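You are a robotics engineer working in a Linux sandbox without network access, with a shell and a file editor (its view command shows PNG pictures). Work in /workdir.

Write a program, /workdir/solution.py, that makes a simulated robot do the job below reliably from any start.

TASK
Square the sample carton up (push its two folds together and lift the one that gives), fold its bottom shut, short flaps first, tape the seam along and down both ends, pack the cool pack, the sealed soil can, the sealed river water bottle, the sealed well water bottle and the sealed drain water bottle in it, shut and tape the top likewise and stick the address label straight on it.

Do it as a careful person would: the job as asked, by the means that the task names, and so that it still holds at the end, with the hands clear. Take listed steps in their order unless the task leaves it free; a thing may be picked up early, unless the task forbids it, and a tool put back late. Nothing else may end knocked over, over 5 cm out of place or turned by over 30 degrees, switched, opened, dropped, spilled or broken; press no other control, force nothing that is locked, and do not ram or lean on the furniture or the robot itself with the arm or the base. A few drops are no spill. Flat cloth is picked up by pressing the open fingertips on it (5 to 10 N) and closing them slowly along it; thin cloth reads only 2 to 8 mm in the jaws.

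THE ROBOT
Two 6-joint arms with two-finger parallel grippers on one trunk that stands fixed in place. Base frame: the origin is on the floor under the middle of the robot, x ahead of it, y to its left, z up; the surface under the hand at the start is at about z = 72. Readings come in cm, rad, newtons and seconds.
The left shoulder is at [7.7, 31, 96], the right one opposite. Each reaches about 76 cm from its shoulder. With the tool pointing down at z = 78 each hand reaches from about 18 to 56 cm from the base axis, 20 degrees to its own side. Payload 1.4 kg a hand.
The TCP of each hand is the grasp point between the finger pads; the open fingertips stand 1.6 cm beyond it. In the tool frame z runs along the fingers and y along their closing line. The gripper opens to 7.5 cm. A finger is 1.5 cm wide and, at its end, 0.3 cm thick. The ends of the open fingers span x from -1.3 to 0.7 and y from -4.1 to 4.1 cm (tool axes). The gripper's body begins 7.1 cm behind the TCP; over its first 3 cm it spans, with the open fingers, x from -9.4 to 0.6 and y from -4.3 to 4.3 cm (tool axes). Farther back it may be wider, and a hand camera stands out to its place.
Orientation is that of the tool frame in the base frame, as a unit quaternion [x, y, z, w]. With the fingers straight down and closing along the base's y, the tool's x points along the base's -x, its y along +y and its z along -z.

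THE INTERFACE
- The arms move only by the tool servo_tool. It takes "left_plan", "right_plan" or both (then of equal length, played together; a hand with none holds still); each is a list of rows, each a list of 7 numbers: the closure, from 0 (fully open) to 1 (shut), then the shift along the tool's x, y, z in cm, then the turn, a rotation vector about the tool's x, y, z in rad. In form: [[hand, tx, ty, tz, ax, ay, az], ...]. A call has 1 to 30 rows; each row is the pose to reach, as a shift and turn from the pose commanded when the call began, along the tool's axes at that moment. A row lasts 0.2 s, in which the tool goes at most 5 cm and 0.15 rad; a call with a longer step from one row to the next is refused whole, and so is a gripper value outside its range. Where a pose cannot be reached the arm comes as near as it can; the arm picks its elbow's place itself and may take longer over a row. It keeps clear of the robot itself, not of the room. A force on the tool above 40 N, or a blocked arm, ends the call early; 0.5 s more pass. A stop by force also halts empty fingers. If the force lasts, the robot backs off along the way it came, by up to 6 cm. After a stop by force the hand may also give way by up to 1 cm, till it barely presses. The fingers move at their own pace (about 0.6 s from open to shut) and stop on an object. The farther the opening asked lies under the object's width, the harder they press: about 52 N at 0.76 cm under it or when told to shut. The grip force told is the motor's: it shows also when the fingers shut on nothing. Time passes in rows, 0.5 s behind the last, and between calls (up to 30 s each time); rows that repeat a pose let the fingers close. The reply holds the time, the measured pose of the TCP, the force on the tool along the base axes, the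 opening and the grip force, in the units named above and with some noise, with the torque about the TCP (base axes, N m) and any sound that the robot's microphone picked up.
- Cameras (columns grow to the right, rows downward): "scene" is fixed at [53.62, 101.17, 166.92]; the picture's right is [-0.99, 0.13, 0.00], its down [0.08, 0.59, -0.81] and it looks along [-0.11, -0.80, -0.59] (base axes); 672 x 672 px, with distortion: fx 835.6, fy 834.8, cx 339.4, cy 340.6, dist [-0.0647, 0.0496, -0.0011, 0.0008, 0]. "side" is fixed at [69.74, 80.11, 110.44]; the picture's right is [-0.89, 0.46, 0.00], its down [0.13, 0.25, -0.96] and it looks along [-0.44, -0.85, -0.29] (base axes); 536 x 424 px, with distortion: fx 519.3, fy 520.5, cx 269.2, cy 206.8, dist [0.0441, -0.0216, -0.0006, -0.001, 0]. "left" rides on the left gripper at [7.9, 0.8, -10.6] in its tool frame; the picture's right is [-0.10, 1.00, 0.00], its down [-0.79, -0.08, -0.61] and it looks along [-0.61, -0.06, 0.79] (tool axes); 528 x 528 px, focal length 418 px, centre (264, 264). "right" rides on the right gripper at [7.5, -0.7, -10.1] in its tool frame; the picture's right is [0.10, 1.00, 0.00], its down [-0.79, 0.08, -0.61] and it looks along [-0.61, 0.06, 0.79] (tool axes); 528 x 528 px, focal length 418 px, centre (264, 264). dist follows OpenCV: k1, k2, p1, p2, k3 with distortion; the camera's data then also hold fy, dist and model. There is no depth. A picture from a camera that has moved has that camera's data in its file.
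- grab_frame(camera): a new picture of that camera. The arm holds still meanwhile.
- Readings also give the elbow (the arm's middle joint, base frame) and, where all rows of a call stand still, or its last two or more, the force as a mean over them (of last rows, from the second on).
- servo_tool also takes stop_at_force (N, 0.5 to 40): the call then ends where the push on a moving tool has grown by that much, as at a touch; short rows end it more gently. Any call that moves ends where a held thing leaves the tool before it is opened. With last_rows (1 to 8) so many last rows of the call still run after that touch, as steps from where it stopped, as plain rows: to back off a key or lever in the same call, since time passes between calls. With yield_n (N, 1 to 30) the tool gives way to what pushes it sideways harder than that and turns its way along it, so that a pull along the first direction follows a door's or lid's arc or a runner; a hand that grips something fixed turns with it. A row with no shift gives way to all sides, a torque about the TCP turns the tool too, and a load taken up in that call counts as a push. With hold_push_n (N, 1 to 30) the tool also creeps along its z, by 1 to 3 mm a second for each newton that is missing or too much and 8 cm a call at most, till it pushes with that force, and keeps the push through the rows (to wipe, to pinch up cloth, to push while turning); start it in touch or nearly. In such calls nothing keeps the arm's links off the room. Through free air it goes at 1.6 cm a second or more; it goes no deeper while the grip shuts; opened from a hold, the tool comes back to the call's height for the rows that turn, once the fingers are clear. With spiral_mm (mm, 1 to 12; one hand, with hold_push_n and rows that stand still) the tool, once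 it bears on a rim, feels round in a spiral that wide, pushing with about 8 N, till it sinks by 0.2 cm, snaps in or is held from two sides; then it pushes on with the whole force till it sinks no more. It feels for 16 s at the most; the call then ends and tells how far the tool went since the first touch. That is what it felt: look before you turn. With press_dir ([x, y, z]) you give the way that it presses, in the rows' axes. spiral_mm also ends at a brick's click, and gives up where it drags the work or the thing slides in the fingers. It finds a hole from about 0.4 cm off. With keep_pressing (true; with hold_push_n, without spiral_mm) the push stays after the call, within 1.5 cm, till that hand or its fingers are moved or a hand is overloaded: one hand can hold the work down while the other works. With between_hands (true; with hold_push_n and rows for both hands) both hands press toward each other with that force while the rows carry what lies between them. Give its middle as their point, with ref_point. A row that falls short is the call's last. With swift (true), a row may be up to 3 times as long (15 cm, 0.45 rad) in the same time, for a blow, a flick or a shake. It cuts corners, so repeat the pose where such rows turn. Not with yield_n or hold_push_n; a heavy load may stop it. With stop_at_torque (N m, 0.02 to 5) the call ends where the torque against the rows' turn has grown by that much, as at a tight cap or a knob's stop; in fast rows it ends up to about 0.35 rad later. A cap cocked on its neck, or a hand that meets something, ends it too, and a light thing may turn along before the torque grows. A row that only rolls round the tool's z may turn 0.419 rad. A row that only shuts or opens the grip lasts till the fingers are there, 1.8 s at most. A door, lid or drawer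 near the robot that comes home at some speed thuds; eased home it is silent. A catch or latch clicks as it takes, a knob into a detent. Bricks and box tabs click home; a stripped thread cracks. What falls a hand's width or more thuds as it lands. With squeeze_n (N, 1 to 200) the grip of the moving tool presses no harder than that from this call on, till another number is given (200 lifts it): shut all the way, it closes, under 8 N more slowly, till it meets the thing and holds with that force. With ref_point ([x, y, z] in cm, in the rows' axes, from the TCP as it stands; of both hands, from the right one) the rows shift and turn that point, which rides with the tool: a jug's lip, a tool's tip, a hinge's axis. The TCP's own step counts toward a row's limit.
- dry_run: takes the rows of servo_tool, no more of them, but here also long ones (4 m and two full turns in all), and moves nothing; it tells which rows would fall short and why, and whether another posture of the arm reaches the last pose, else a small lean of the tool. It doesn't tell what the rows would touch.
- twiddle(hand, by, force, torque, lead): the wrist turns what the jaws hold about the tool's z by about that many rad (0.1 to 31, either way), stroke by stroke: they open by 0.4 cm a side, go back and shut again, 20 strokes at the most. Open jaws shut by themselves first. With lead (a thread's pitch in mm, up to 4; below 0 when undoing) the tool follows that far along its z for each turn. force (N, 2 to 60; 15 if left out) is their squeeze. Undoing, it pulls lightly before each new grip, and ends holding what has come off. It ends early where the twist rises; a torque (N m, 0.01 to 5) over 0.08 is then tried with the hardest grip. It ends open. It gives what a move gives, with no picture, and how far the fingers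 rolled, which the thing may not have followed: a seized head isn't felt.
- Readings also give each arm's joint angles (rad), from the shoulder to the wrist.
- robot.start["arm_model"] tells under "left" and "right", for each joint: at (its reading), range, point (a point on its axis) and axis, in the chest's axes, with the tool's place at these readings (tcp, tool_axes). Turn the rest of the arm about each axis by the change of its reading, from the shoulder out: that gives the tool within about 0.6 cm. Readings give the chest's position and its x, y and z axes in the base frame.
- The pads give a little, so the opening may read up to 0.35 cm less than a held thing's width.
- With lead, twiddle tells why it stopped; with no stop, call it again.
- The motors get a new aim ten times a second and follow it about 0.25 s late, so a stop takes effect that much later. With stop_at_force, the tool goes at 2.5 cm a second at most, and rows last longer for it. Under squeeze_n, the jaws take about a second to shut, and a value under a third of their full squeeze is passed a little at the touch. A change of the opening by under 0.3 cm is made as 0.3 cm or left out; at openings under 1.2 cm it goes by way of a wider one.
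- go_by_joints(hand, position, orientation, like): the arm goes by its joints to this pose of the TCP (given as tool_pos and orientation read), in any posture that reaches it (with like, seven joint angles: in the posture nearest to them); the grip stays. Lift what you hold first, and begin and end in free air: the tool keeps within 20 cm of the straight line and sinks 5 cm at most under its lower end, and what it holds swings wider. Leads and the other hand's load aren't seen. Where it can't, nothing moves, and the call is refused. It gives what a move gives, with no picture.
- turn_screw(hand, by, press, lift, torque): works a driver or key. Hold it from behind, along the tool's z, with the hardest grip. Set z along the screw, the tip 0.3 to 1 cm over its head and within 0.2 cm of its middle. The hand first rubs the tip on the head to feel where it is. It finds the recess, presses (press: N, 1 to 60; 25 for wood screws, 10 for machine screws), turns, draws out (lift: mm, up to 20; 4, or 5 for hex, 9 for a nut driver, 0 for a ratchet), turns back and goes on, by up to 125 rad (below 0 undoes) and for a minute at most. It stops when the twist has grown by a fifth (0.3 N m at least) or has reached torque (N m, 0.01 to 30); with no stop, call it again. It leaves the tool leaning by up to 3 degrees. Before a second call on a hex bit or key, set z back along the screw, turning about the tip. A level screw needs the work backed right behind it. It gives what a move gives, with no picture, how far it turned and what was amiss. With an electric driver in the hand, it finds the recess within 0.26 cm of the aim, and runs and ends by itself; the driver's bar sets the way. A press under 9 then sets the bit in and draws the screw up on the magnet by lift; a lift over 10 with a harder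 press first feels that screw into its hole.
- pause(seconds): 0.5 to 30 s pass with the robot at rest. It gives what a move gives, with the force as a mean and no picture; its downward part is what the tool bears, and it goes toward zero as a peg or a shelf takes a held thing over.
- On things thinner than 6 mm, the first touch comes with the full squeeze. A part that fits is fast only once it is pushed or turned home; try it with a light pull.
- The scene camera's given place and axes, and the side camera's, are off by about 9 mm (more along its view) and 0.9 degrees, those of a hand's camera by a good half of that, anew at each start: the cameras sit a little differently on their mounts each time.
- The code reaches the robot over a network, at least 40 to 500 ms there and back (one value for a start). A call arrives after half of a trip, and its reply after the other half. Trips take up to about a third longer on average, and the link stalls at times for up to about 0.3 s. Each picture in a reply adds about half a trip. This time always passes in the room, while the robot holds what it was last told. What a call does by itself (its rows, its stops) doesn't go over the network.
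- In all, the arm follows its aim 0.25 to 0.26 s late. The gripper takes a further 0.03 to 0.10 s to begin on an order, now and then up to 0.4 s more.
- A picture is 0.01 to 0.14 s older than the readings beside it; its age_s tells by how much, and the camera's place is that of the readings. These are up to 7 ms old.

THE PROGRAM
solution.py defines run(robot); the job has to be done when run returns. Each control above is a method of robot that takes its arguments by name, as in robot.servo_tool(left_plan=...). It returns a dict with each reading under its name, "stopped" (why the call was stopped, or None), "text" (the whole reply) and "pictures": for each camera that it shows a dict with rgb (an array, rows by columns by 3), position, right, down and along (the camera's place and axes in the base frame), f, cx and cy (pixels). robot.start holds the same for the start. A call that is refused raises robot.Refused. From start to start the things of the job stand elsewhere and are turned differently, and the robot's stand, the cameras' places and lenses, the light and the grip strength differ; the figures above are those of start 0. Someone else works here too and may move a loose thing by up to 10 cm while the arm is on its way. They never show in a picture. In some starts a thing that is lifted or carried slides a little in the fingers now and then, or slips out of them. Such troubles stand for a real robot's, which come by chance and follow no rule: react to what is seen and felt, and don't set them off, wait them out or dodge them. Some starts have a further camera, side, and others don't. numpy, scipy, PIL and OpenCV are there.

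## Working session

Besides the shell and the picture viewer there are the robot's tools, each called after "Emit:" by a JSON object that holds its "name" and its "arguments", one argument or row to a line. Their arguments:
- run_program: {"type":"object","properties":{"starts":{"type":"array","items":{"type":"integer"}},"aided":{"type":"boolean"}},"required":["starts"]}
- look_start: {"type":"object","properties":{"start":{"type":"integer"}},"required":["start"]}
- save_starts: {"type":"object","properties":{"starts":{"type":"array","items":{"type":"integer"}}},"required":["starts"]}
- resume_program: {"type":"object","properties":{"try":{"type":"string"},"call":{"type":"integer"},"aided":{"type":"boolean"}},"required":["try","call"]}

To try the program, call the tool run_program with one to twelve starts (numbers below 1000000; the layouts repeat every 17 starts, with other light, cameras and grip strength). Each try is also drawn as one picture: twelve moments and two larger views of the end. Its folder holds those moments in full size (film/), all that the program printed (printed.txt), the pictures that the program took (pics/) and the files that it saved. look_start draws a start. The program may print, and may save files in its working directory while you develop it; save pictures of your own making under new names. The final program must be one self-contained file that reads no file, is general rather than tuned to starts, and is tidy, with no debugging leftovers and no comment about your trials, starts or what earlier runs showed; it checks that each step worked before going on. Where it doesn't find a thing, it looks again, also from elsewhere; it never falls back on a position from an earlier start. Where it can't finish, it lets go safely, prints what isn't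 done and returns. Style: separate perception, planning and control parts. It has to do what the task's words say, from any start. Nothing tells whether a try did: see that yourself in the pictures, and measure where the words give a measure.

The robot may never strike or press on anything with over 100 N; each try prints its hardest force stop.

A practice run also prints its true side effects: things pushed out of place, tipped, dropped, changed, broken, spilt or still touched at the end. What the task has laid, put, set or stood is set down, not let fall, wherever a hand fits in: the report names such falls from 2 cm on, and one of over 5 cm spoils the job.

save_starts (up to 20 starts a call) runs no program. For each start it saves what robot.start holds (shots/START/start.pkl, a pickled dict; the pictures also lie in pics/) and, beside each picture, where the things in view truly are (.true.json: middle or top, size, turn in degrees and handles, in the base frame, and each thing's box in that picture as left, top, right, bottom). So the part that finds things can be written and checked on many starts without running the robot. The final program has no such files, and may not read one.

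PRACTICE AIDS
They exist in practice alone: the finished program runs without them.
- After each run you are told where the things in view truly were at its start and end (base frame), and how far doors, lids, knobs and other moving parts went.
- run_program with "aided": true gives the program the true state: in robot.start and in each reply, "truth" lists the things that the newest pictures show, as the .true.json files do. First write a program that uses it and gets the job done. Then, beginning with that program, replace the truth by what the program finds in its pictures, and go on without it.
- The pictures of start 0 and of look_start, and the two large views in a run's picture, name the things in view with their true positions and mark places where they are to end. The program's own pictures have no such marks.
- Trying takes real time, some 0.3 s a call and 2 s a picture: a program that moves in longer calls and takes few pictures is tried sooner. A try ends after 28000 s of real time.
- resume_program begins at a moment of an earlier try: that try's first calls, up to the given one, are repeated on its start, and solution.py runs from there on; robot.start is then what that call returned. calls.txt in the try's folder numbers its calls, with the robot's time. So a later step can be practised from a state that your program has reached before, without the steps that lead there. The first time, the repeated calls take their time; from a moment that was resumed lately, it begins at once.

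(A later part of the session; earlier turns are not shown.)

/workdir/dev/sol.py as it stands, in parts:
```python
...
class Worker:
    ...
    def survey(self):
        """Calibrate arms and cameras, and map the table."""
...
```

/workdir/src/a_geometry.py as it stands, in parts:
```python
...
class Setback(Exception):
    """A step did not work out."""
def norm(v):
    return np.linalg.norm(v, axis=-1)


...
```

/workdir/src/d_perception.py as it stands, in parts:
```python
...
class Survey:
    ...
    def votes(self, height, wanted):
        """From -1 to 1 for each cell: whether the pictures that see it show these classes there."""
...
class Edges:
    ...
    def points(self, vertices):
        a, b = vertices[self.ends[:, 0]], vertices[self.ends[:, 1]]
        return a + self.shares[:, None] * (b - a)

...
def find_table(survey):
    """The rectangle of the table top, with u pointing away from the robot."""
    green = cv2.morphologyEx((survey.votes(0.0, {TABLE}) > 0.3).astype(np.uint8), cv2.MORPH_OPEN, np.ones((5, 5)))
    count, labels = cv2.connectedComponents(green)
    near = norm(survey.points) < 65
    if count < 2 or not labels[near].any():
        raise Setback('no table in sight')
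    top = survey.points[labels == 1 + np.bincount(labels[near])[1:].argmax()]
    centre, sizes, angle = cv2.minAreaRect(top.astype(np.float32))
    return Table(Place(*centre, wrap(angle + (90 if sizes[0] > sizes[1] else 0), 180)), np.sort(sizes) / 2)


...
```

```bash
cd /workdir; cat dev/fold.py dev/gun.py; sed -n 150,184p dev/arm.py; for r in 018 020 029 030 031; do echo "=== $r"; cat runs/${r}_start7/exp_copy.py; done
```

```text
from ctl import *
class Box:
    def __init__(s,c,yaw,H): s.c=np.array([c[0],c[1],72.]); s.yaw=yaw; s.u=D(yaw); s.v=D(yaw+90); s.H=H
    def at(s,a,b,z): return s.c+a*s.u+b*s.v+z*Z
def box_truth(b,H):
    c,a,s=tube(b); y=ang(a); y=(y+180)%180-180; x=Box(c,y,H); print('   box',x.c[:2],round(y,1),'shear',round((ang(s)-ang(a))%180)); return x
def arc(x,n,half,al,r,side=0,up=0):
    """point on a flap whose wall has outward normal n"""
    return x.c+n*(half-r*math.sin(rad(al)))+np.cross(Z,n)*side+(x.H+up+r*math.cos(rad(al)))*Z
def polar(b,h,x,n,half,off=TIP):
    p,R=b.pose(h); t=p+R@off-x.c; a=half-t@n; z=t[2]-x.H; print(f'     {h[0]} r{math.hypot(a,z):.1f} a{math.degrees(math.atan2(a,z)):.0f} s{t@np.cross(Z,n):.1f}')
def short_flap(b,h,x,other=None,als=(0,15,30,45,60,75,90,105,120,135),r=6.2,side=0,turn=0,ps=(45,65,75)):
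    k=-1 if h=='left' else 1; n=k*x.u; head=ang(-n)
    def P(al,r=r,up=0): return tipat(arc(x,n,11.5,al,r,side,up),aim(head+np.interp(al,[0,90],[turn,0]),np.interp(al,[0,90,135],ps)),1)
    a0=als[0]-25
    b.move(**{h:[P(a0,up=5),P(a0)]},hold=1)
    for al in als:
        track(b,{h:P(al),**(other or {})},gain=.85); fresh(b); polar(b,h,x,n,11.5)
    b.move(**{h:[P(a) for a in (110,90,70)]+[P(60,up=7)]},v=1,hold=1); fresh(b)
SKI=np.array([-4.95,0,-1.2])
def ski(x,a,side,z,tilt=31.6,lean=0):
    t=rad(tilt); R=rv(x.u*rad(lean))@frame(-Z*math.cos(t)-x.u*math.sin(t),x=-x.u)
    return tipat(x.at(a,side,z),R,1,off=SKI)
def roll(x,al,ins=2.5,r=5.3,ps=15,g=None,down=0):
    Q=rv(x.u*rad(al)); tip=x.at(-11.5+ins,8,x.H-down)+Q@Z*r
    return tipat(tip,Q@aim(x.yaw,ps),*([] if g is None else [g]))
def roll2(x,k,al,ins=2.5,r=6.,ps=10,g=None,down=0):
    """k=+1 far flap, -1 near flap"""
    Q=rv(k*x.u*rad(al)); tip=x.at(-11.5+ins,8*k,x.H-down)+Q@Z*r
    return tipat(tip,Q@aim(x.yaw,ps),*([] if g is None else [g]))
from ctl import *
ROLLER=np.array([14.15,-5.05,0])
def grasp_in_gun(beta,x=-6.,dz=-0.5):
    """tool pose in the gun frame"""
    b=math.radians(beta); return np.array([x,-1.7,dz]),frame([math.sin(b),0,-math.cos(b)],y=[0,1,0])
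def gun_pose(roller,t,phi,cant=0):
    """roller centre, travel direction, lean in degrees -> gun centre, axes"""
    f=math.radians(phi); gx=-math.sin(f)*t-math.cos(f)*Z; gz=np.cross(Z,t); G=rv(t*math.radians(cant))@np.array([gx,np.cross(gz,gx),gz]).T
    return roller-G@ROLLER,G
def tool_for(g,gr): return g[0]+g[1]@gr[0],g[1]@gr[1]
def flipg(gr): return gr[0],gr[1]@rz(math.pi)
def gun_truth(b):
    g=b.truth['red tape gun']; return np.array(g['centre']),rz(math.radians(g['yaw']))
def gshow(b):
    print('   G',{k:v for k,v in b.truth['red tape gun'].items() if k in('centre','yaw','tilt','handles')},[ (k,v) for k,v in b.truth.items() if 'tape' in k and 'gun' not in k])
def gload(h,g,gr,F=np.zeros(3),w=4.):
    """command for gun pose g, with the roller exerting F"""
    p,R=tool_for(g,gr); com=g[0]+g[1]@[2.5,0,0]; rol=g[0]+g[1]@ROLLER
    return loaded(h,(p,R),F+w*Z,at=np.zeros(3),M=(np.cross(com-p,w*Z)+np.cross(rol-p,F))/100)
def groll(b,x,gr,h='right'):
    p,R=b.pose(h); G=R@gr[1].T; c=p-G@gr[0]; r=c+G@ROLLER-x.c; t=-x.u
    print(f'     roller u{r@x.u:.1f} v{r@x.v:.1f} z{r[2]:.1f} phi{math.degrees(math.atan2(-G[:,0]@t,-G[2,0])):.0f} cant{math.degrees(math.asin(G[2,2])):.0f} yaw{math.degrees(math.asin(G[:,2]@t)):.0f}', [(np.array(g['centre'])-c).round(1) for g in b.last_truth if 'gun' in g['name']], [g for g in b.last_truth if 'tape' in g['name'] and 'gun' not in g['name']])
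    c,G=gun_pose(roller,t,phi); return Goal(c+G@gr[0],G@gr[1]).push(F,at=gr[1].T@(ROLLER-gr[0]))
def groll(b,x,gr,h='right'):
    p,R=b.pose(h); G=R@gr[1].T; c=p-G@gr[0]; r=x.of(c+G@ROLLER); t=-x.u
    print(f'     roller {r.round(1)} phi{math.degrees(math.atan2(-G[:,0]@t,-G[2,0])):.0f} cant{math.degrees(math.asin(G[2,2])):.0f} yaw{math.degrees(math.asin(G[:,2]@t)):.0f}', *[(np.array(g['centre'])-c).round(1) for g in b.last_truth if 'gun' in g['name']])
    return r
GUN=np.array([[x,-1.7,0,1.9] for x in (-14,-11,-8,-5)]+[[3.3+3.2*math.cos(a),.9+3.2*math.sin(a),z,2.3] for a in np.arange(8)*math.pi/4 for z in (-1,1)]+[[x,y,z,1.5] for x,y in ((14.15,-5.05),(12.8,-3.2),(10.5,-3)) for z in (-1.6,1.6)])
def gun_spheres(gr,g): G=g.R@gr[1].T; return g.p-G@gr[0]+GUN[:,:3]@G.T
def gap_between(A,ra,B,rb): return (np.linalg.norm(A[...,:,None,:]-B[...,None,:,:],axis=-1)-ra[:,None]-rb).min((-1,-2))
TABLE=box([40,0,67],[200,200,5])
LOCAL=np.vstack([FING[:,:3],FING[:,:3]*[1,-1,1],BODY[:,:3]])
NEAR=np.r_[np.linalg.norm(LOCAL-TIP,axis=1),np.full(len(RAD)-NH,20.)]
def aims(heads,psis,rolls): return [(a,b,c) for a in heads for b in psis for c in rolls]
def margin(h,p,R,work=(),room=(),gap=0.,other=None,why=False):
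    """smallest clearance (cm) of the arm; the fingertips may touch the work"""
    S,m=spheres(h,p,R,gap); far=NEAR>2.4; k=np.clip(NEAR[far]/10,.3,1)
    c={'ik':m*12,'self':self_clear(S)-2,'table':((S[...,far,2]-RAD[far]-72)/k).min(-1)}
    if len(work): c['work']=np.min([((sdf(o,S[...,far,:])-RAD[far])/k).min(-1) for o in work],0)
    if len(room): c['room']=clear(S,room)
    if other is not None: c['other']=gap_between(S,RAD,other[0],other[1])
    if why: return {k:round(float(v),1) for k,v in c.items()}
    return np.min(list(c.values()),0)
def choose(h,steps,cands,room=(),gap=0.,off=TIP,other=None,cap=3.,like=None):
    """steps: (tip point, turn applied to the tool or None, work obstacles); returns the best orientation"""
    R0=np.array([aim(*c) for c in cands]); sc=np.full(len(R0),cap)
    for pt,Q,work in steps:
        R=R0 if Q is None else Q@R0; sc=np.minimum(sc,margin(h,pt-R@off,R,work,room,gap,other))
    like=np.mean(cands,0) if like is None else like
    i=int(np.argmax(sc-np.abs(np.array(cands)-like)@[1,1,.5]/150)); print('   choose',h,np.round(cands[i]),round(float(sc[i]),1))
    return R0[i]
def solid(x,z0,z1,a=11.7,b=8.2): return box(x.at(0,0,(z0+z1)/2),[a,b,(z1-z0)/2],rz(rad(x.yaw)))
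CAMOFF={'left':(np.array([7.95,.77,-10.6]),frame([-.61,-.06,.79],x=[-.1,1,0])),'right':(np.array([7.9,-.77,-10.5]),frame([-.61,.06,.79],x=[.1,1,0]))}
def view(h,eye,target,up=0.2,room=(),gap=7.5):
    eye=np.array(eye,float); d=unit(np.asarray(target,float)-eye)
    R=np.array([frame(d,x=np.cross(d,Z)+[1e-4,0,0])@rz(rad(a))@rx(-up)@CAMOFF[h][1].T for a in range(0,360,10)]); p=eye-R@CAMOFF[h][0]
    m=margin(h,p,R,room=room,gap=gap); i=np.argmax(m); print('   view margin',round(m[i],1)); return Goal(p[i],R[i],gap)
=== 018
from ctl import *
def main(b):
    c,u,v=geo(b)
    A=c-11.5*u; B=c+11.5*u
    RR=lambda t: frame(-u*math.sin(rad(t))-Z*math.cos(rad(t)),x=-v)
    def arc(th,dz,r=16): return B+r*math.cos(rad(th))*u+(0.3+r*math.sin(rad(th))+dz)*Z
    b.move(right=[tipat(arc(100,0,15),RR(38)),tipat(arc(110,0,15),RR(38))],v=.6,hold=1); fresh(b,0)
    b.move(right=[tipat(arc(t,0,15.8),RR(38)) for t in (100,90,80,70,60,50)],v=1,hold=1); fresh(b,0)
    b.move(right=[tipat(arc(42,0,17.5),RR(38)),tipat(arc(40,0,21),RR(38))],v=1,hold=1); fresh(b,0)
    b.move(left=[(b.cmd['left'][0]-3*u+2*Z,None),(b.cmd['left'][0]-8*u+18*Z,None)],right=[(b.cmd['right'][0]+2*u+2*Z,None),(b.cmd['right'][0]+4*u+8*Z,None)],v=2,hold=1); fresh(b,0)
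    b.look('side'); b.look('scene'); fresh(b); print(tube(b))
=== 020
from ctl import *
def main(b):
    c,u,v=geo(b); h='right'
    k=np.array(b.truth['carton back wall']['centre']); H=k[2]-72
    R=lambda psi: frame(v*math.cos(rad(psi))-Z*math.sin(rad(psi)),x=u)
    Q=k-9*v
    ap=[tipat(Q-4*v+9*Z,R(45),.2),tipat(Q-3.5*v+1.5*Z,R(45)),tipat(Q-.5*v-.5*Z,R(45))]
    E=np.array([42,0,72.])-6*v+((Q-c)@u-5.5)*u*0+5.5*u   # under the tip at the end of the lift
    def at(th,back): # back: how far the foot has been dragged
        foot=(Q+22*v)*[1,1,0]+72*Z; foot=foot+(E-foot)*back; t=rad(th)
        return foot+(-22*math.cos(t)+H*math.sin(t))*v+(22*math.sin(t)+H*math.cos(t))*Z
    lift=[tipat(at(th,k),R(ps)) for th,k,ps in ((15,.15,45),(30,.4,45),(45,.7,50),(60,1,62),(70,1,68),(80,1,72),(90,1,75))]
    b.move(left=(b.cmd['left'][0]+[0,8,12],None))
    b.move(right=(b.cmd['right'][0]+[-8,-3,4],None,.2))
    b.joints(h,*ap[0][:2]); b.move(right=ap[1:],v=1.2,hold=1); b.look('side'); b.look('right'); fresh(b)
    b.close(h,1); b.look('side'); fresh(b)
    for p in lift: b.move(right=p,v=1.2,hold=1); fresh(b)
    b.look('side'); b.close(h,.4); b.look('side'); fresh(b); print(tube(b))
=== 029
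from ctl import *
def main(b):
    c=np.array([48.35,3.15,72]); a,s=-77.3,-38.5; E=2
    def P(c,a,s,z,g=None,ps=65):
        return {h:tipat(c+k*11.3*D(a)+(k*E-1)*D(s)+z*Z,aim(s,ps),*([g] if g is not None else [])) for h,k in (('left',-1),('right',1))}
    b.move(**P(c,a,s,28,ps=42)); b.move(**P(c,a,s,23.8,ps=52),v=1,hold=1); b.move(**P(c,a,s,23.8,1,ps=52),hold=3); fresh(b)
    c2=np.array([42,2,72.])
    for k,a2,s2 in ((.5,-75,-10),(1,-78,12),(1,-106,38),(1,-84,14)):
        b.move(**P(c+(c2-c)*k,a2,s2,23.9,ps=52),v=1,w=.08,hold=1); fresh(b,0)
    c=c2; u=D(-80); v=D(10); H=17.7
    def S(al,r=6.3,up=0,gap=0,ps=52,tilt=0,hands=HANDS):
        o={}
        for h,k in (('left',-1),('right',1)):
            R=rv(v*k*rad(tilt))@aim(10,ps)
            tip=c+k*(11.5-r*math.sin(rad(al)))*u+(k*E-1)*v+(H+up+r*math.cos(rad(al)))*Z
            if h in hands: o[h]=tipat(tip,R,1-gap/7.5,off=TIP+[0,-k*gap/2,0])
        return o
    def where():
        s=''
        for h,k in (('left',-1),('right',1)):
            p,R=b.pose(h); t=p+R@(TIP+[0,-k*b.gap(h)/2,0])-c; x=11.5-k*t@u; z=t[2]-H; s+=f' r{math.hypot(x,z):.1f} a{math.degrees(math.atan2(x,z)):.0f} v{t@v:.1f} |'
        print('   ',s)
    b.move(**S(15),hold=1); fresh(b); where()
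    for al,g,t in ((25,3,5),(42,3.8,16),(58,3.8,25),(72,3.8,32)):
        track(b,S(al,gap=g,tilt=t),gain=.9); fresh(b); where()
    b.look('side')
    b.move(**S(45,up=.5,tilt=30,gap=3.8),v=.7,hold=1); b.move(**S(30,up=7,tilt=30,gap=3.8),v=1,hold=1); b.look('scene'); fresh(b)
=== 030
from fold import *
def main(b):
    x=Box([42,2],-80,17.7); u,v=x.u,x.v
    hold={'right':tipat(x.at(11.3,1,23.6),aim(12,52))}
    def S(al,r=6.1,up=0,gap=0,tilt=0): return tipat(arc(x,-u,11.5,al,r,3,up),rv(-v*rad(tilt))@aim(10,55),1-gap/7.5,off=TIP+[0,gap/2,0])
    b.move(left=S(12),**hold,hold=1); fresh(b)
    for al,g,t in ((22,2.5,0),(34,3.5,4),(46,3.8,8),(58,3.8,12),(70,3.8,15)):
        track(b,{'left':S(al,gap=g,tilt=t),**hold},gain=.85); fresh(b); polar(b,'left',x,-u,11.5,TIP+[0,g/2,0])
    b.move(left=[S(45,up=.5,tilt=15,gap=3.8),S(30,up=7,tilt=15,gap=3.8)],**hold,v=.8,hold=1); fresh(b)
    x=box_truth(b,17.7)
    short_flap(b,'left',x,hold,als=(45,60,75,90,105,120,135))
    b.look('side')
=== 031
from fold import *
def main(b):
    x=box_truth(b,17.7); u,v=x.u,x.v; U=x.yaw
    RL=aim(U,35); b.move(left=[tipat(x.at(-15,0,27),RL),tipat(x.at(-14,0,16),RL),tipat(x.at(-11.9,0,16),RL)],hold=1)
    back={'left':tipat(x.at(-11.8,0,16),RL)}
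    b.close('right',.6); b.move(right=(b.cmd['right'][0]+6*Z,None)); fresh(b)
    short_flap(b,'right',x,back,als=(10,25,40,55,70,85,100,115,130,140),turn=-25,ps=(45,62,72))
    b.look('side'); fresh(b); x=box_truth(b,18.1); u,v=x.u,x.v; U=x.yaw
    b.move(left=[tipat(x.at(-16,0,17),RL),tipat(x.at(-16,3,30),RL)],right=(b.cmd['right'][0]+8*u+2*Z,aim(45,45)))
    RR=aim(U+90+45,50); b.move(right=[tipat(x.at(8,-10,30),RR),tipat(x.at(0,-10.5,28),RR),tipat(x.at(0,-10.5,16.5),RR),tipat(x.at(0,-8.4,16.5),RR)],hold=1)
    back={'right':tipat(x.at(0,-8.3,16.5),RR)}
    def P(al,r=6.3,up=0): return tipat(arc(x,v,8,al,r,0,up),aim(U+15,55),1)
    b.move(left=[P(-25,up=6),P(-25)],hold=1)
    for al in (5,15,25,35,45,55,70):
        track(b,{'left':P(al),**back},gain=.85); fresh(b); polar(b,'left',x,v,8)
    b.look('side'); b.look('scene')
```

```bash
cd /workdir; for r in 004 021 033 036 037 040 043 048 050; do echo "=== $r"; cat runs/${r}_start7/exp_copy.py 2>/dev/null; done; python3 tmp/lay.py >/dev/null 2>&1; ls -la tmp/z.png
```

```text
=== 004
from ctl import *
def main(b):
    c=b.truth['carton']; a=math.radians(c['yaw']); u=np.array([math.cos(a),math.sin(a),0]); v=np.cross(Z,u); c=np.array(c['centre']); c[2]=72
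    A=c-11.5*u; B=c+11.5*u; C=c+27.5*u
    t=math.radians(38)
    RL=frame(u*math.sin(t)-Z*math.cos(t),x=-v); RR=frame(-u*math.sin(t)-Z*math.cos(t),x=-v)
    b.joints('left',*tipat(A-2*u+10*Z,RL)); b.joints('right',*tipat(C+2*u+10*Z,RR))
    b.move(left=(None,None,1),right=(None,None,1),hold=3)
    b.move(left=tipat(A-2*u+1*Z,RL),right=tipat(C+2*u+1*Z,RR),v=1.5,hold=2)
    b.look('left'); b.look('right')
    for z in (0.5,0,-0.4): b.move(left=tipat(A-2*u+z*Z,RL),right=tipat(C+2*u+z*Z,RR),hold=3)
    b.move(left=tipat(A-2*u+0*Z,RL),right=tipat(C+2*u+0*Z,RR),hold=3)
    b.move(left=tipat(A+0*u,RL),right=tipat(C-0*u,RR),v=.3,hold=3); show(b,0)
    b.look('left'); b.look('right')
    b.move(left=tipat(A+0.5*u,RL),right=tipat(C-.5*u,RR),v=.3,hold=3); show(b,0)
    for th in (10,20,35,50,65,80,90):
        r=15.0
        b.move(left=tipat(A+0.5*u,RL),right=tipat(B+r*(u*math.cos(math.radians(th))+Z*math.sin(math.radians(th))),RR),v=.5,hold=2); show(b,0)
        if th in (20,50,90): b.look('scene'); b.look('side')
=== 021
from ctl import *
def main(b):
    p,R=b.cmd['right']; v=D(17)
    b.move(right=[(p+2.5*v,aim(17,68,-90)),(p+1.5*v+2*Z,aim(17,62,-90)),(p-2*v+7*Z,aim(17,55,-90))],v=1,hold=1); b.look('scene'); fresh(b)
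    c,a,s=tube(b); c[2]=72; a,s=ang(a),ang(s); print(c,a,s)
    def P(c,a,s,z,g=None,ps=65):
        o={}
        for h,k in (('left',-1),('right',1)): o[h]=tipat(c+k*11.5*D(a)-k*1.5*D(s)+z*Z,aim(s,ps),*([g] if g is not None else []))
        return o
    b.move(left=(None,None,.35),right=(None,None,.35))
    for h in HANDS: b.joints(h,*P(c,a,s,28.5,ps=48)[h])
    b.move(**P(c,a,s,22.5),v=1,hold=1); b.look('side'); fresh(b,0)
    b.move(**P(c,a,s,22.5,1),hold=3); fresh(b)
    c2=np.array([42,2,72.])
    for k,a2,s2 in ((.5,-75,-10),(1,-78,12),(1,-95,30),(1,-115,42),(1,-95,25),(1,-78,12)):
        b.move(**P(c+(c2-c)*k,a2,s2,22.8),v=1,w=.08,hold=1); fresh(b,0)
        if a2==-115: b.look('scene')
    b.look('side'); b.move(**P(c2,-78,-8,22.6),v=1,hold=1); b.move(**P(c2,-78,-8,22.6,.3),hold=2); b.look('scene'); fresh(b)
=== 033
from fold import *
def main(b):
    x=box_truth(b,18.1); u,v=x.u,x.v; U=x.yaw; H=x.H
    b.move(left=[(b.cmd['left'][0]-3*u,None),roll(x,0,ins=-4,g=.3)])
    b.joints('right',*ski(x,0,-2.6,H+9)[:2])
    b.move(right=ski(x,0,-2.6,H+5),hold=1); b.look('side')
    for z in (3,1.2,-.3,-.5): track(b,{'right':ski(x,0,-2.6,H+z)},gain=.85); fresh(b)
    hold={'right':ski(x,0,-2.6,H-.5)}
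    b.move(left=roll(x,0),v=1,hold=1); b.look('side'); b.close('left',1); fresh(b)
    for al in (12,24,36,46): track(b,{'left':roll(x,al,down=.7),**hold},gain=.6); fresh(b)
    b.look('side'); b.look('scene')
    b.move(right=ski(x,0,-3,H+11),v=1,hold=1); fresh(b)
    for al in (58,70): track(b,{'left':roll(x,al,down=.7)},gain=.6); fresh(b)
    b.look('side')
    b.move(left=roll(x,45),hold=1); b.close('left',.65); b.move(left=roll(x,42,ins=-3),v=1,hold=1); fresh(b); b.look('scene')
=== 036
from fold import *
def main(b):
    x=box_truth(b,18.1); u,v=x.u,x.v; U=x.yaw; H=x.H
    b.move(left=[roll2(x,1,30,ins=-4),roll2(x,-1,0,ins=-4,g=.4)],v=3,w=.14)
    track(b,{'left':roll2(x,-1,0,ins=-2)}); b.move(left=(b.cmd['left'][0]+4.5*u,None),v=1,hold=1); b.close('left',1); fresh(b)
    b.move(left=[loaded('left',roll2(x,-1,al),-4*Z,M=-u*m) for al,m in ((0,.1),(15,.35),(30,.4),(45,.4),(60,.4),(78,.4))],v=.6,w=.08,hold=2); fresh(b); b.look('side')
    x=box_truth(b,18.1); u,v=x.u,x.v; U=x.yaw
    b.move(left=roll2(x,-1,42),hold=1); b.close('left',.65); b.move(left=roll2(x,-1,40,ins=-3),v=1,hold=1); fresh(b)
    x=box_truth(b,18.1); u,v=x.u,x.v; U=x.yaw
    def N(n,al): return -n*math.cos(rad(al))-Z*math.sin(rad(al))
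    def P(al,r=6.,up=0,a=1): return tipat(arc(x,-v,8,al,r,a,up+.2),aim(U+135,45),1)
    def L(al,up=0,r=5.9,g=4.2,a=3): return tipat(arc(x,v,8,al,r,a,up+.2),aim(U,35),1-g/7.5,off=TIP+[0,g/2,0])
    b.move(right=(b.cmd['right'][0]+6*u,None)); b.joints('right',*P(15,up=6)[:2])
    b.move(left=[(b.cmd['left'][0]+7*Z,aim(U,40),1),L(20,4,g=0),L(25,g=0)],right=[P(15,up=6),P(20,up=3),P(25)],hold=1); b.look('side')
    for al,f in ((40,1),(55,3),(70,5),(90,8)):
        g=np.interp(al,[70,90],[0,0])
        b.move(left=loaded('left',L(al,g=g),f*N(v,al)),right=loaded('right',P(al),f*N(-v,al)),v=.6,hold=1); fresh(b); polar(b,'left',x,v,8); polar(b,'right',x,-v,8)
    b.look('side')
    b.move(left=[loaded('left',L(90),-8*Z),loaded('left',L(90),-16*Z)],v=.4,hold=2); fresh(b)
    b.move(right=[P(90),P(80,up=8,a=6)],v=1,hold=1); fresh(b); b.look('side'); b.look('left')
=== 037
from gun import *
from fold import *
def main(b):
    x=box_truth(b,18.1); u,v=x.u,x.v; U=x.yaw; H=x.H; b.mem['box']=x
    g=gun_truth(b); gr=grasp_in_gun(20,x=-7.5); p,R=tool_for(g,gr)
    b.move(right=(b.cmd['right'][0]+12*u,None))
    b.joints('right',p+14*Z,R); b.close('right',0.3,hold=0); b.move(right=(p,R),v=1.5,hold=2); b.close('right',1); gshow(b)
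    p2=np.array([37,-30,p[2]]); R2=rz(math.radians(-90))@R
    b.move(right=[(p+.7*Z,R),(p2+.7*Z,R2),(p2,R2)],v=1,hold=2); gshow(b)
    b.close('right',0.3); b.move(right=(p2+10*Z,R2)); b.look('right'); gshow(b)
    g=gun_truth(b); gr=flipg(grasp_in_gun(15,x=-5.2,dz=-0.6)); p,R=tool_for(g,gr); print(ik('right',p,R)[1])
    b.joints('right',p+10*Z,R); b.move(right=(p-.5*Z,R),v=1.5,hold=2); b.close('right',1); gshow(b)
    P,Q=b.pose('right'); g=gun_truth(b); gr=(g[1].T@(P-g[0]),g[1].T@Q); b.mem['gr']=gr; print(gr)
    b.move(right=(p+16*Z,R),v=1,hold=2); gshow(b)
    t=-u; T=lambda a,z,phi,F=np.zeros(3): gload('right',gun_pose(x.at(a,0,z),t,phi),gr,F)
    for a,z,phi in ((17,14,25),(12.7,13,25),(12.7,19.3,25),(0,19.3,25),(-12.7,19.3,25),(-12.7,13,25),(-12.7,13,0),(-12.7,13,45),(12.7,13,-30)): chk('right',[T(a,z,phi)],2.2)
    b.joints('right',*T(18,15,20)); groll(b,x,gr); b.look('scene'); b.look('side'); b.look('right')
=== 040
from arm import *
def main(b):
    x=Box(b.mem['box'].c,b.mem['box'].yaw,18.1); b.mem['box']=x; u,v=x.u,x.v; H=x.H; gr=b.mem['gr']; t=-u
    b.load['right']=(4.,gr[1].T@([2.5,0,0]-gr[0])); b.goal['right']=Goal(*b.pose('right'),0)
    L=b.pose('left'); b.goal['left']=Goal(*L,4.2).push(-15*Z,at=TIP+[0,2.1,0])
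    T=lambda a,z,phi,F=O: gun_goal(gr,x.at(a,0,z-.7),t,phi,F)
    def go(*ps,pic=0,v=.4):
        b.move(right=list(ps),v=v,df=1.5,hold=2); groll(b,x,gr)
        if pic: b.look('scene')
    go(T(15,12.5,10),v=1); go(T(15,13.5,10)); go(T(12.6,13.5,10),T(12.6,13.5,10,4*t))
    for z in (15,16.5,17.5,18.3,19): go(T(12.6,z,10,4*t),pic=z in(16.5,18.3,19))
    go(T(9,19.5,10,-5*Z),pic=1)
    go(T(3,19.5,10,-5*Z),pic=1)
=== 043
from arm import *
def main(b):
    x=b.mem['box']; u,v=x.u,x.v; H=x.H; gr=b.mem['gr']; t=-u
    T=lambda a,z,phi,F=O: gun_goal(gr,x.at(a,0,z),t,phi,F)
    b.move(right=[T(-16,25,15),T(15,25,10)]); L=b.goal['left'].slack(); b.move(left=[L,L.shift(6*Z)])
    b.look('side'); b.look('scene')
    b.swing(left=Goal(x.at(-21,0,24),aim(x.yaw,60))); b.look('left')
=== 048
from arm import *
def lab(b):
    for k,x in things(b).items():
        if 'label' in k: print('    ',k,{a:v for a,v in x.items() if a not in('name','box')})
def main(b):
    c=np.array(b.truth['address label']['centre']); a=b.truth['address label']['yaw']; e=D(a+90); s=D(a); print(c,a)
    R=aim(a+90,28,-90); P=c-4.1*e-.2*Z
    g=tip(P,R,3.0)
    b.swing(left=g.shift(-4*e+8*Z)); b.move(left=g.back(4),hold=2); b.trim('left'); b.move(left=g.back(4),hold=2); b.look('left')
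    b.move(left=g,v=1.5,hold=2); b.look('left'); b.jaws('left',0,4); b.look('left'); lab(b)
    for d in (2,5,8,11):
        b.move(left=g.jaws(0).shift(-d*.8*e+.6*d*Z),v=1,hold=1); b.look('left'); lab(b)
    b.move(left=g.jaws(0).shift(-6*e+18*Z)); b.look('left'); b.look('scene'); b.look('side'); lab(b)
=== 050
from arm import *
def lab(b,x):
    t=things(b).get('address label')
    if t: print('     label',x.of(np.array(t['centre'])).round(1),t['yaw'],t['tilt'],t['foot_top_z'])
def main(b):
    x=Box((38.9,-4.8),-51,18.45); H=x.H; work=[solid(x,0,H)]
    R=aim(x.yaw,34,-90); E=x.at(5.7,3,H)
    at=lambda t,up=0,L=9.7:tip(E-L*math.cos(rad(t))*x.u+(L*math.sin(rad(t))+up)*Z,R,0)
    oth=(spheres('left',at(25).p,R)[0],RAD)
    Q=choose('right',[(x.at(u,3,H),None,work) for u in (4.5,-1)],aims(range(0,180,15),(50,60,70),range(-90,91,30)),other=oth)
    pr=lambda u,f,up=0,v=3:tip(x.at(u,v,H+up),Q,0).push(-f*Z)
    b.move(left=at(45,0),v=.7,hold=1); b.move(left=at(30,0,9.9),v=.7)
    b.swing(right=pr(4.5,0,6)); b.move(right=[pr(4.5,0,1),pr(4.5,0),pr(4.5,8)],v=1,hold=2); b.look('right'); lab(b,x)
    b.move(left=at(8,0,9.9).push(-2*x.u),v=.7,hold=2); b.look('right'); lab(b,x)
    b.move(right=pr(0,8).push(-8*Z-2*x.u),v=.7); b.look('right'); b.look('left'); lab(b,x)
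    b.move(left=at(6,0,9.9).jaws(.9),right=pr(0,14),hold=3); lab(b,x)
    for d in (1.5,3,5):
        b.move(left=at(6,0,9.9).jaws(.9).shift(-d*x.u),v=.5,hold=2); b.look('right'); lab(b,x)
    b.move(left=at(6,8,9.9).jaws(.9).shift(-12*x.u),v=1,hold=2); b.look('right'); lab(b,x); b.look('left')
-rw-r--r-- 1 agent agent 151242 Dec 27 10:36 tmp/z.png
```

View /workdir/tmp/z.png

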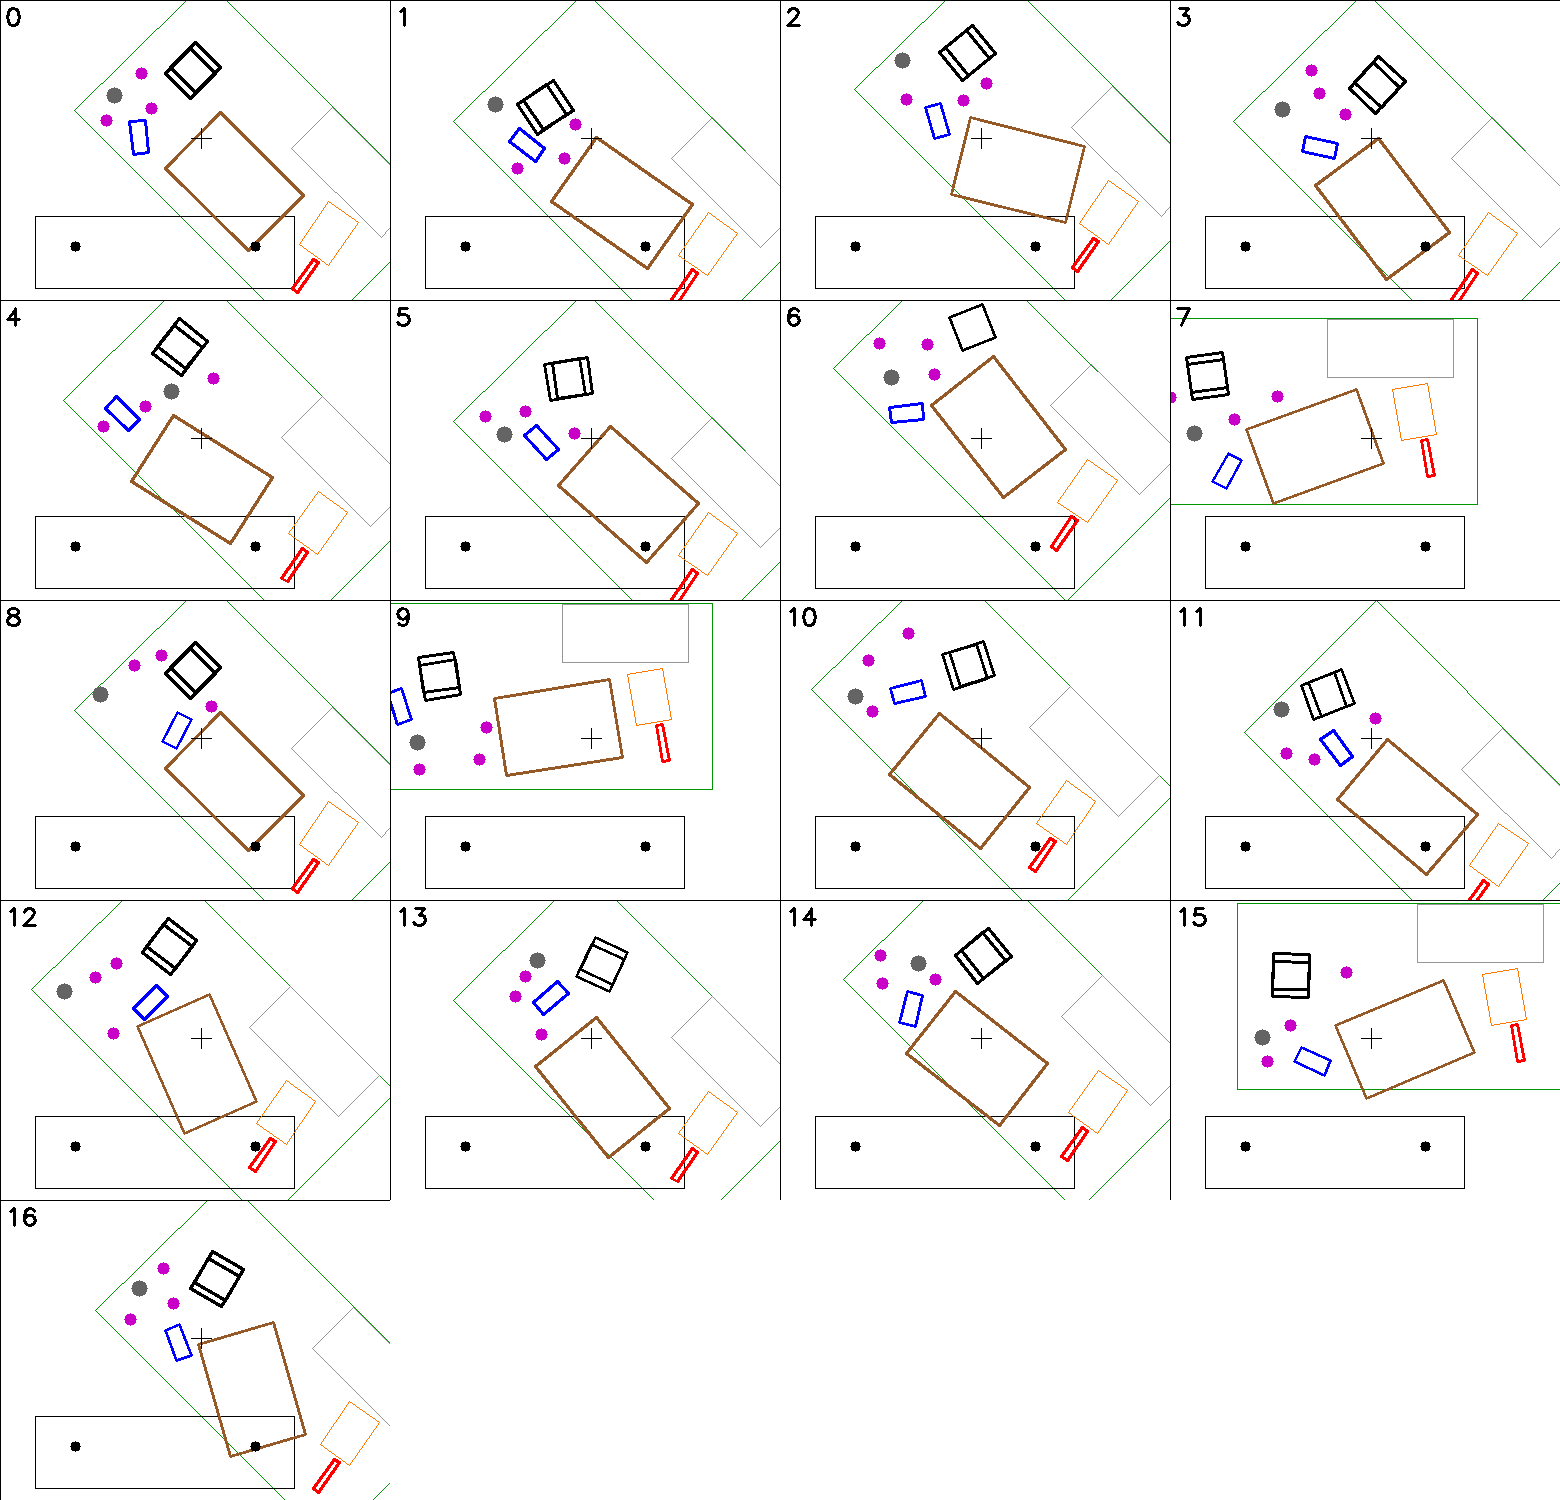

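```bash
cd /workdir; python3 - <<'EOF'
import re
p='src/d_perception.py'; s=open(p).read()
old=s[s.index("    green = cv2.morphologyEx((survey.votes(0.0"):s.index("    centre, sizes, angle = cv2.minAreaRect")]
new='''    green = cv2.morphologyEx((survey.votes(0.0, {TABLE}) > 0.3).astype(np.uint8), cv2.MORPH_OPEN, np.ones((5, 5)))
    _, labels = cv2.connectedComponents(green)
    areas = np.bincount(labels[norm(survey.points) < 80]) * survey.CELL ** 2
    top = survey.points[np.isin(labels, 1 + np.flatnonzero(areas[1:] > 60))]
    if not len(top):
        raise Setback('no table in sight')
'''
open(p,'w').write(s.replace(old,new))
EOF
dev/build; cd tmp; python3 t1.py 1 2 3 6 7 9 12 15 16 | grep -v pic
```

```text
1 0.5 t1,3 [ 32. -29. -44.] [32. 57.] leaf:0.8/-1(8,8) addr:0.3/0(7,9) tape:1.0/1(7,7) cart:0.6/1(7,11) cool:0.5/2(9,9) soil:0.6/0(10,9) rive:0.2/0(10,12) well:0.2/0(9,10) drai:0.3/0(10,9)
2 0.6 t1,2 [ 43. -32. -44.] [32. 55.] leaf:0.7/1(8,9) addr:0.5/1(7,10) tape:0.5/1(8,7) cart:0.3/0(10,11) cool:0.3/1(9,10) soil:0.3/0(9,6) rive:0.4/0(10,13) well:0.3/0(10,11) drai:0.4/0(10,10)
3 0.5 t1,2 [ 32. -29. -45.] [32. 55.] leaf:0.6/-0(8,10) addr:0.5/-1(7,9) tape:0.9/1(7,6) cart:0.5/-0(6,12) cool:1.0/-0(8,11) soil:0.8/0(10,7) rive:0.5/0(10,10) well:0.6/0(9,10) drai:0.5/0(10,14)
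6 0.5 t1,3 [ 50. -24. -44.] [33. 55.] leaf:1.0/1(8,9) addr:0.7/1(7,10) tape:1.3/-1(7,7) cart:0.8/1(10,12) cool:0.7/1(9,12) soil:0.6/0(10,5) rive:0.6/0(10,15) well:0.7/0(10,8) drai:0.6/0(10,10)
7 0.5 t1,2 [53.  8.  0.] [32. 55.] leaf:nan/nan(9,9) addr:0.2/0(8,10) tape:0.6/1(8,7) cart:0.0/-0(10,10) cool:0.5/0(9,14) soil:0.1/0(9,8) rive:0.2/0(10,13) well:0.1/0(10,10) drai:0.2/0(10,10)
9 0.5 t1,3 [57.  2. -1.] [32. 55.] leaf:nan/nan(9,9) addr:0.8/-1(8,10) tape:0.8/0(7,7) cart:1.0/-0(10,12) cool:0.4/-1(8,7) soil:0.4/0(9,7) rive:0.7/0(10,10) well:0.8/0(10,11) drai:0.6/0(10,10)
12 0.6 t1,2 [ 41. -20. -46.] [32. 56.] leaf:2.8/-2(8,6) addr:1.8/-1(8,9) tape:1.4/-2(4,6) cart:1.7/-1(9,11) cool:1.6/-1(9,14) soil:1.7/0(9,7) rive:1.7/0(10,10) well:1.3/0(10,10) drai:1.8/0(10,10)
15 0.5 t1,3 [ 56. -22.   1.] [32. 55.] leaf:nan/nan(9,8) addr:1.9/1(8,11) tape:0.9/1(9,7) cart:1.6/1(10,10) cool:2.0/1(9,10) soil:2.1/0(9,9) rive:1.9/0(10,11) well:1.7/0(10,10) drai:2.1/0(10,10)
16 0.5 t1,2 [ 35. -38. -45.] [33. 56.] leaf:1.4/-1(7,8) addr:0.4/-0(7,8) tape:1.6/1(7,5) cart:0.4/-1(7,10) cool:0.2/-0(8,11) soil:0.3/0(9,7) rive:0.3/0(10,10) well:0.3/0(10,10) drai:0.4/0(10,10)
```

Emit:
{"name": "run_program", "arguments": {
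  "starts": [0,1,7],
  "aided": true
}}

```text
start 0: the program ran to its end; ended at 105 s after 43 calls; force stops 0; side effects: none; picture: runs/054_start0/film.png
truly, at the start (base frame, cm): sample carton middle [33.1, -17.5, 72.2], turned -135.0 degrees; cool pack middle [42.3, 8.6, 73.2], turned 6.0 degrees; sample carton inside top [29.9, -14.4, 80.3], turned -135.0 degrees; sealed soil can middle [56.1, 17.0, 73.6], turned 168.0 degrees; sealed river water bottle middle [47.8, 19.6, 75.8], turned -160.0 degrees; sealed well water bottle middle [51.8, 4.6, 75.8], turned -162.0 degrees; sealed drain water bottle middle [63.6, 8.0, 75.8], turned 31.0 degrees; address label middle [61.7, -6.6, 79.5], turned -135.0 degrees; sample carton left top flap middle [41.8, -21.2, 72.8], turned to 0.0 degrees (shut 90.0, open 0.0); sample carton front top flap middle [39.5, -24.0, 72.2], turned to 0.0 degrees (shut 90.0, open 0.0); sample carton left wall middle [35.6, -15.1, 72.8], turned to 2.0 degrees (shut 90.0, open 0.0); sample carton back top flap middle [28.2, -35.3, 73.1], turned to 0.0 degrees (shut 90.0, open 0.0); sample carton left bottom flap middle [29.4, -8.9, 72.8], turned to 0.0 degrees (shut 90.0, open 0.0); sample carton back wall middle [21.8, -28.8, 73.1], turned to 178.0 degrees (shut 90.0, open 0.0); sample carton front bottom flap middle [26.6, -11.1, 72.2], turned to 0.0 degrees (shut 90.0, open 0.0); sample carton back bottom flap middle [15.3, -22.4, 73.1], turned to 0.0 degrees (shut 90.0, open 0.0)
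truly, at the end (base frame, cm): sample carton middle [33.1, -17.5, 72.2], turned -135.0 degrees; cool pack middle [42.3, 8.6, 73.2], turned 6.0 degrees; sample carton inside top [29.9, -14.4, 80.3], turned -135.0 degrees; sealed soil can middle [56.1, 17.0, 73.6], turned 168.0 degrees; sealed river water bottle middle [47.8, 19.6, 75.8], turned -160.0 degrees; sealed well water bottle middle [51.8, 4.6, 75.8], turned -162.0 degrees; sealed drain water bottle middle [63.6, 8.0, 75.8], turned 31.0 degrees; address label middle [61.7, -6.6, 79.5], turned -135.0 degrees; carton leaflet middle [31.6, -64.1, 85.3], turned -135.0 degrees; sample carton back top flap middle [28.2, -35.3, 73.1], turned to 0.0 degrees (shut 90.0, open 0.0)
truly, parts that move: sample carton left top flap turns from 90 (shut) to 0 (open) degrees: 0 at the start, 0 to 0 on the way, 0 at the end; sample carton front top flap turns from 90 (shut) to 0 (open) degrees: 0 at the start, 0 to 0 on the way, 0 at the end; sample carton left wall turns from 90 (shut) to 0 (open) degrees: 2 at the start, 2 to 2 on the way, 2 at the end; sample carton back top flap turns from 90 (shut) to 0 (open) degrees: 0 at the start, 0 to 0 on the way, 0 at the end; sample carton left bottom flap turns from 90 (shut) to 0 (open) degrees: 0 at the start, 0 to 0 on the way, 0 at the end; sample carton back wall turns from 90 (shut) to 0 (open) degrees: 178 at the start, 178 to 178 on the way, 178 at the end; sample carton front bottom flap turns from 90 (shut) to 0 (open) degrees: 0 at the start, 0 to 0 on the way, 0 at the end; sample carton back bottom flap turns from 90 (shut) to 0 (open) degrees: 0 at the start, 0 to 0 on the way, 0 at the end
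res 0.86 table [ 34.3 -32.2 -45.9] [32.5 55.2]

start 1: the program ran to its end; ended at 105 s after 43 calls; force stops 0; side effects: none; picture: runs/054_start1/film.png
truly, at the start (base frame, cm): sample carton middle [25.0, -15.9, 72.2], turned -125.0 degrees; cool pack middle [39.7, 9.2, 73.2], turned 52.0 degrees; sample carton inside top [21.4, -13.4, 80.3], turned -125.0 degrees; sealed soil can middle [53.3, 19.9, 73.6], turned -119.0 degrees; sealed river water bottle middle [32.0, 12.6, 75.8], turned 25.0 degrees; sealed well water bottle middle [35.2, -3.2, 75.8], turned 62.0 degrees; sealed drain water bottle middle [46.5, -6.7, 75.8], turned 28.0 degrees; address label middle [50.0, 6.5, 79.5], turned -146.0 degrees; sample carton left wall middle [27.0, -13.0, 72.8], turned to 2.0 degrees (shut 90.0, open 0.0); sample carton left top flap middle [34.2, -18.0, 72.8], turned to 0.0 degrees (shut 90.0, open 0.0); sample carton front top flap middle [32.6, -21.1, 72.2], turned to 0.0 degrees (shut 90.0, open 0.0); sample carton left bottom flap middle [19.8, -8.1, 72.8], turned to 0.0 degrees (shut 90.0, open 0.0); sample carton front bottom flap middle [17.5, -10.7, 72.2], turned to 0.0 degrees (shut 90.0, open 0.0); sample carton back wall middle [15.9, -29.1, 73.1], turned to 178.0 degrees (shut 90.0, open 0.0); sample carton back top flap middle [23.5, -34.3, 73.1], turned to 0.0 degrees (shut 90.0, open 0.0); label feeder middle [51.5, 4.3, 75.7], turned -146.0 degrees
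truly, at the end (base frame, cm): sample carton middle [25.0, -15.9, 72.2], turned -125.0 degrees; cool pack middle [39.7, 9.2, 73.2], turned 52.0 degrees; sample carton inside top [21.4, -13.4, 80.3], turned -125.0 degrees; sealed soil can middle [53.3, 19.9, 73.6], turned -119.0 degrees; sealed river water bottle middle [32.0, 12.6, 75.8], turned 25.0 degrees; sealed well water bottle middle [35.2, -3.2, 75.8], turned 62.0 degrees; sealed drain water bottle middle [46.5, -6.7, 75.8], turned 28.0 degrees; address label middle [50.0, 6.5, 79.5], turned -146.0 degrees; carton leaflet middle [28.6, -58.8, 85.3], turned -135.0 degrees; sample carton back top flap middle [23.5, -34.3, 73.1], turned to 0.0 degrees (shut 90.0, open 0.0)
truly, parts that move: sample carton left wall turns from 90 (shut) to 0 (open) degrees: 2 at the start, 2 to 2 on the way, 2 at the end; sample carton left top flap turns from 90 (shut) to 0 (open) degrees: 0 at the start, 0 to 0 on the way, 0 at the end; sample carton front top flap turns from 90 (shut) to 0 (open) degrees: 0 at the start, 0 to 0 on the way, 0 at the end; sample carton left bottom flap turns from 90 (shut) to 0 (open) degrees: 0 at the start, 0 to 0 on the way, 0 at the end; sample carton front bottom flap turns from 90 (shut) to 0 (open) degrees: 0 at the start, 0 to 0 on the way, 0 at the end; sample carton back wall turns from 90 (shut) to 0 (open) degrees: 178 at the start, 178 to 178 on the way, 178 at the end; sample carton back top flap turns from 90 (shut) to 0 (open) degrees: 0 at the start, 0 to 0 on the way, 0 at the end; sample carton right top flap turns from 90 (shut) to 0 (open) degrees: -0 at the start, -0 to -0 on the way, -0 at the end
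res 0.80 table [ 31.7 -28.5 -44.1] [32.3 55.7]

start 7: the program ran to its end; ended at 104 s after 44 calls; force stops 0; side effects: none; picture: runs/054_start7/film.png
truly, at the start (base frame, cm): sample carton middle [36.3, 14.1, 72.2], turned -70.0 degrees; cool pack middle [31.0, 35.9, 73.2], turned -28.0 degrees; sample carton inside top [32.1, 12.6, 80.3], turned -70.0 degrees; sealed soil can middle [43.6, 46.7, 73.6], turned -84.0 degrees; sealed river water bottle middle [56.0, 19.3, 75.8], turned 133.0 degrees; sealed well water bottle middle [48.2, 33.5, 75.8], turned 167.0 degrees; sealed drain water bottle middle [55.4, 54.7, 75.8], turned 44.0 degrees; address label middle [58.8, 42.0, 79.5], turned -82.0 degrees; red tape gun middle [44.2, -27.6, 74.9], turned 10.0 degrees; sample carton right bottom flap middle [34.6, -7.2, 72.5], turned to -0.0 degrees (shut 90.0, open 0.0); sample carton back bottom flap middle [33.1, -4.0, 73.1], turned to 0.0 degrees (shut 90.0, open 0.0); sample carton right wall middle [42.9, -4.3, 72.5], turned to 2.0 degrees (shut 90.0, open 0.0); sample carton back wall middle [41.7, -1.0, 73.1], turned to 178.0 degrees (shut 90.0, open 0.0)
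truly, at the end (base frame, cm): sample carton middle [36.3, 14.1, 72.2], turned -70.0 degrees; cool pack middle [31.0, 35.9, 73.2], turned -28.0 degrees; sample carton inside top [32.1, 12.6, 80.3], turned -70.0 degrees; sealed soil can middle [43.6, 46.7, 73.6], turned -84.0 degrees; sealed river water bottle middle [56.0, 19.3, 75.8], turned 133.0 degrees; sealed well water bottle middle [48.2, 33.5, 75.8], turned 167.0 degrees; sealed drain water bottle middle [55.4, 54.7, 75.8], turned 44.0 degrees; address label middle [58.8, 42.0, 79.5], turned -82.0 degrees; vial carrier middle [46.8, -71.5, 75.3], turned -87.0 degrees
truly, parts that move: sample carton right bottom flap turns from 90 (shut) to 0 (open) degrees: -0 at the start, -0 to -0 on the way, -0 at the end; sample carton back bottom flap turns from 90 (shut) to 0 (open) degrees: 0 at the start, 0 to 0 on the way, 0 at the end; sample carton right wall turns from 90 (shut) to 0 (open) degrees: 2 at the start, 2 to 2 on the way, 2 at the end; sample carton back wall turns from 90 (shut) to 0 (open) degrees: 178 at the start, 178 to 178 on the way, 178 at the end; sample carton left top flap turns from 90 (shut) to 0 (open) degrees: 0 at the start, 0 to 0 on the way, 0 at the end; sample carton left wall turns from 90 (shut) to 0 (open) degrees: 2 at the start, 2 to 2 on the way, 2 at the end; sample carton front top flap turns from 90 (shut) to 0 (open) degrees: 0 at the start, 0 to 0 on the way, 0 at the end; sample carton left bottom flap turns from 90 (shut) to 0 (open) degrees: 0 at the start, 0 to 0 on the way, 0 at the end
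res 0.76 table [52.6  7.8  0.5] [31.7 54.4]
```

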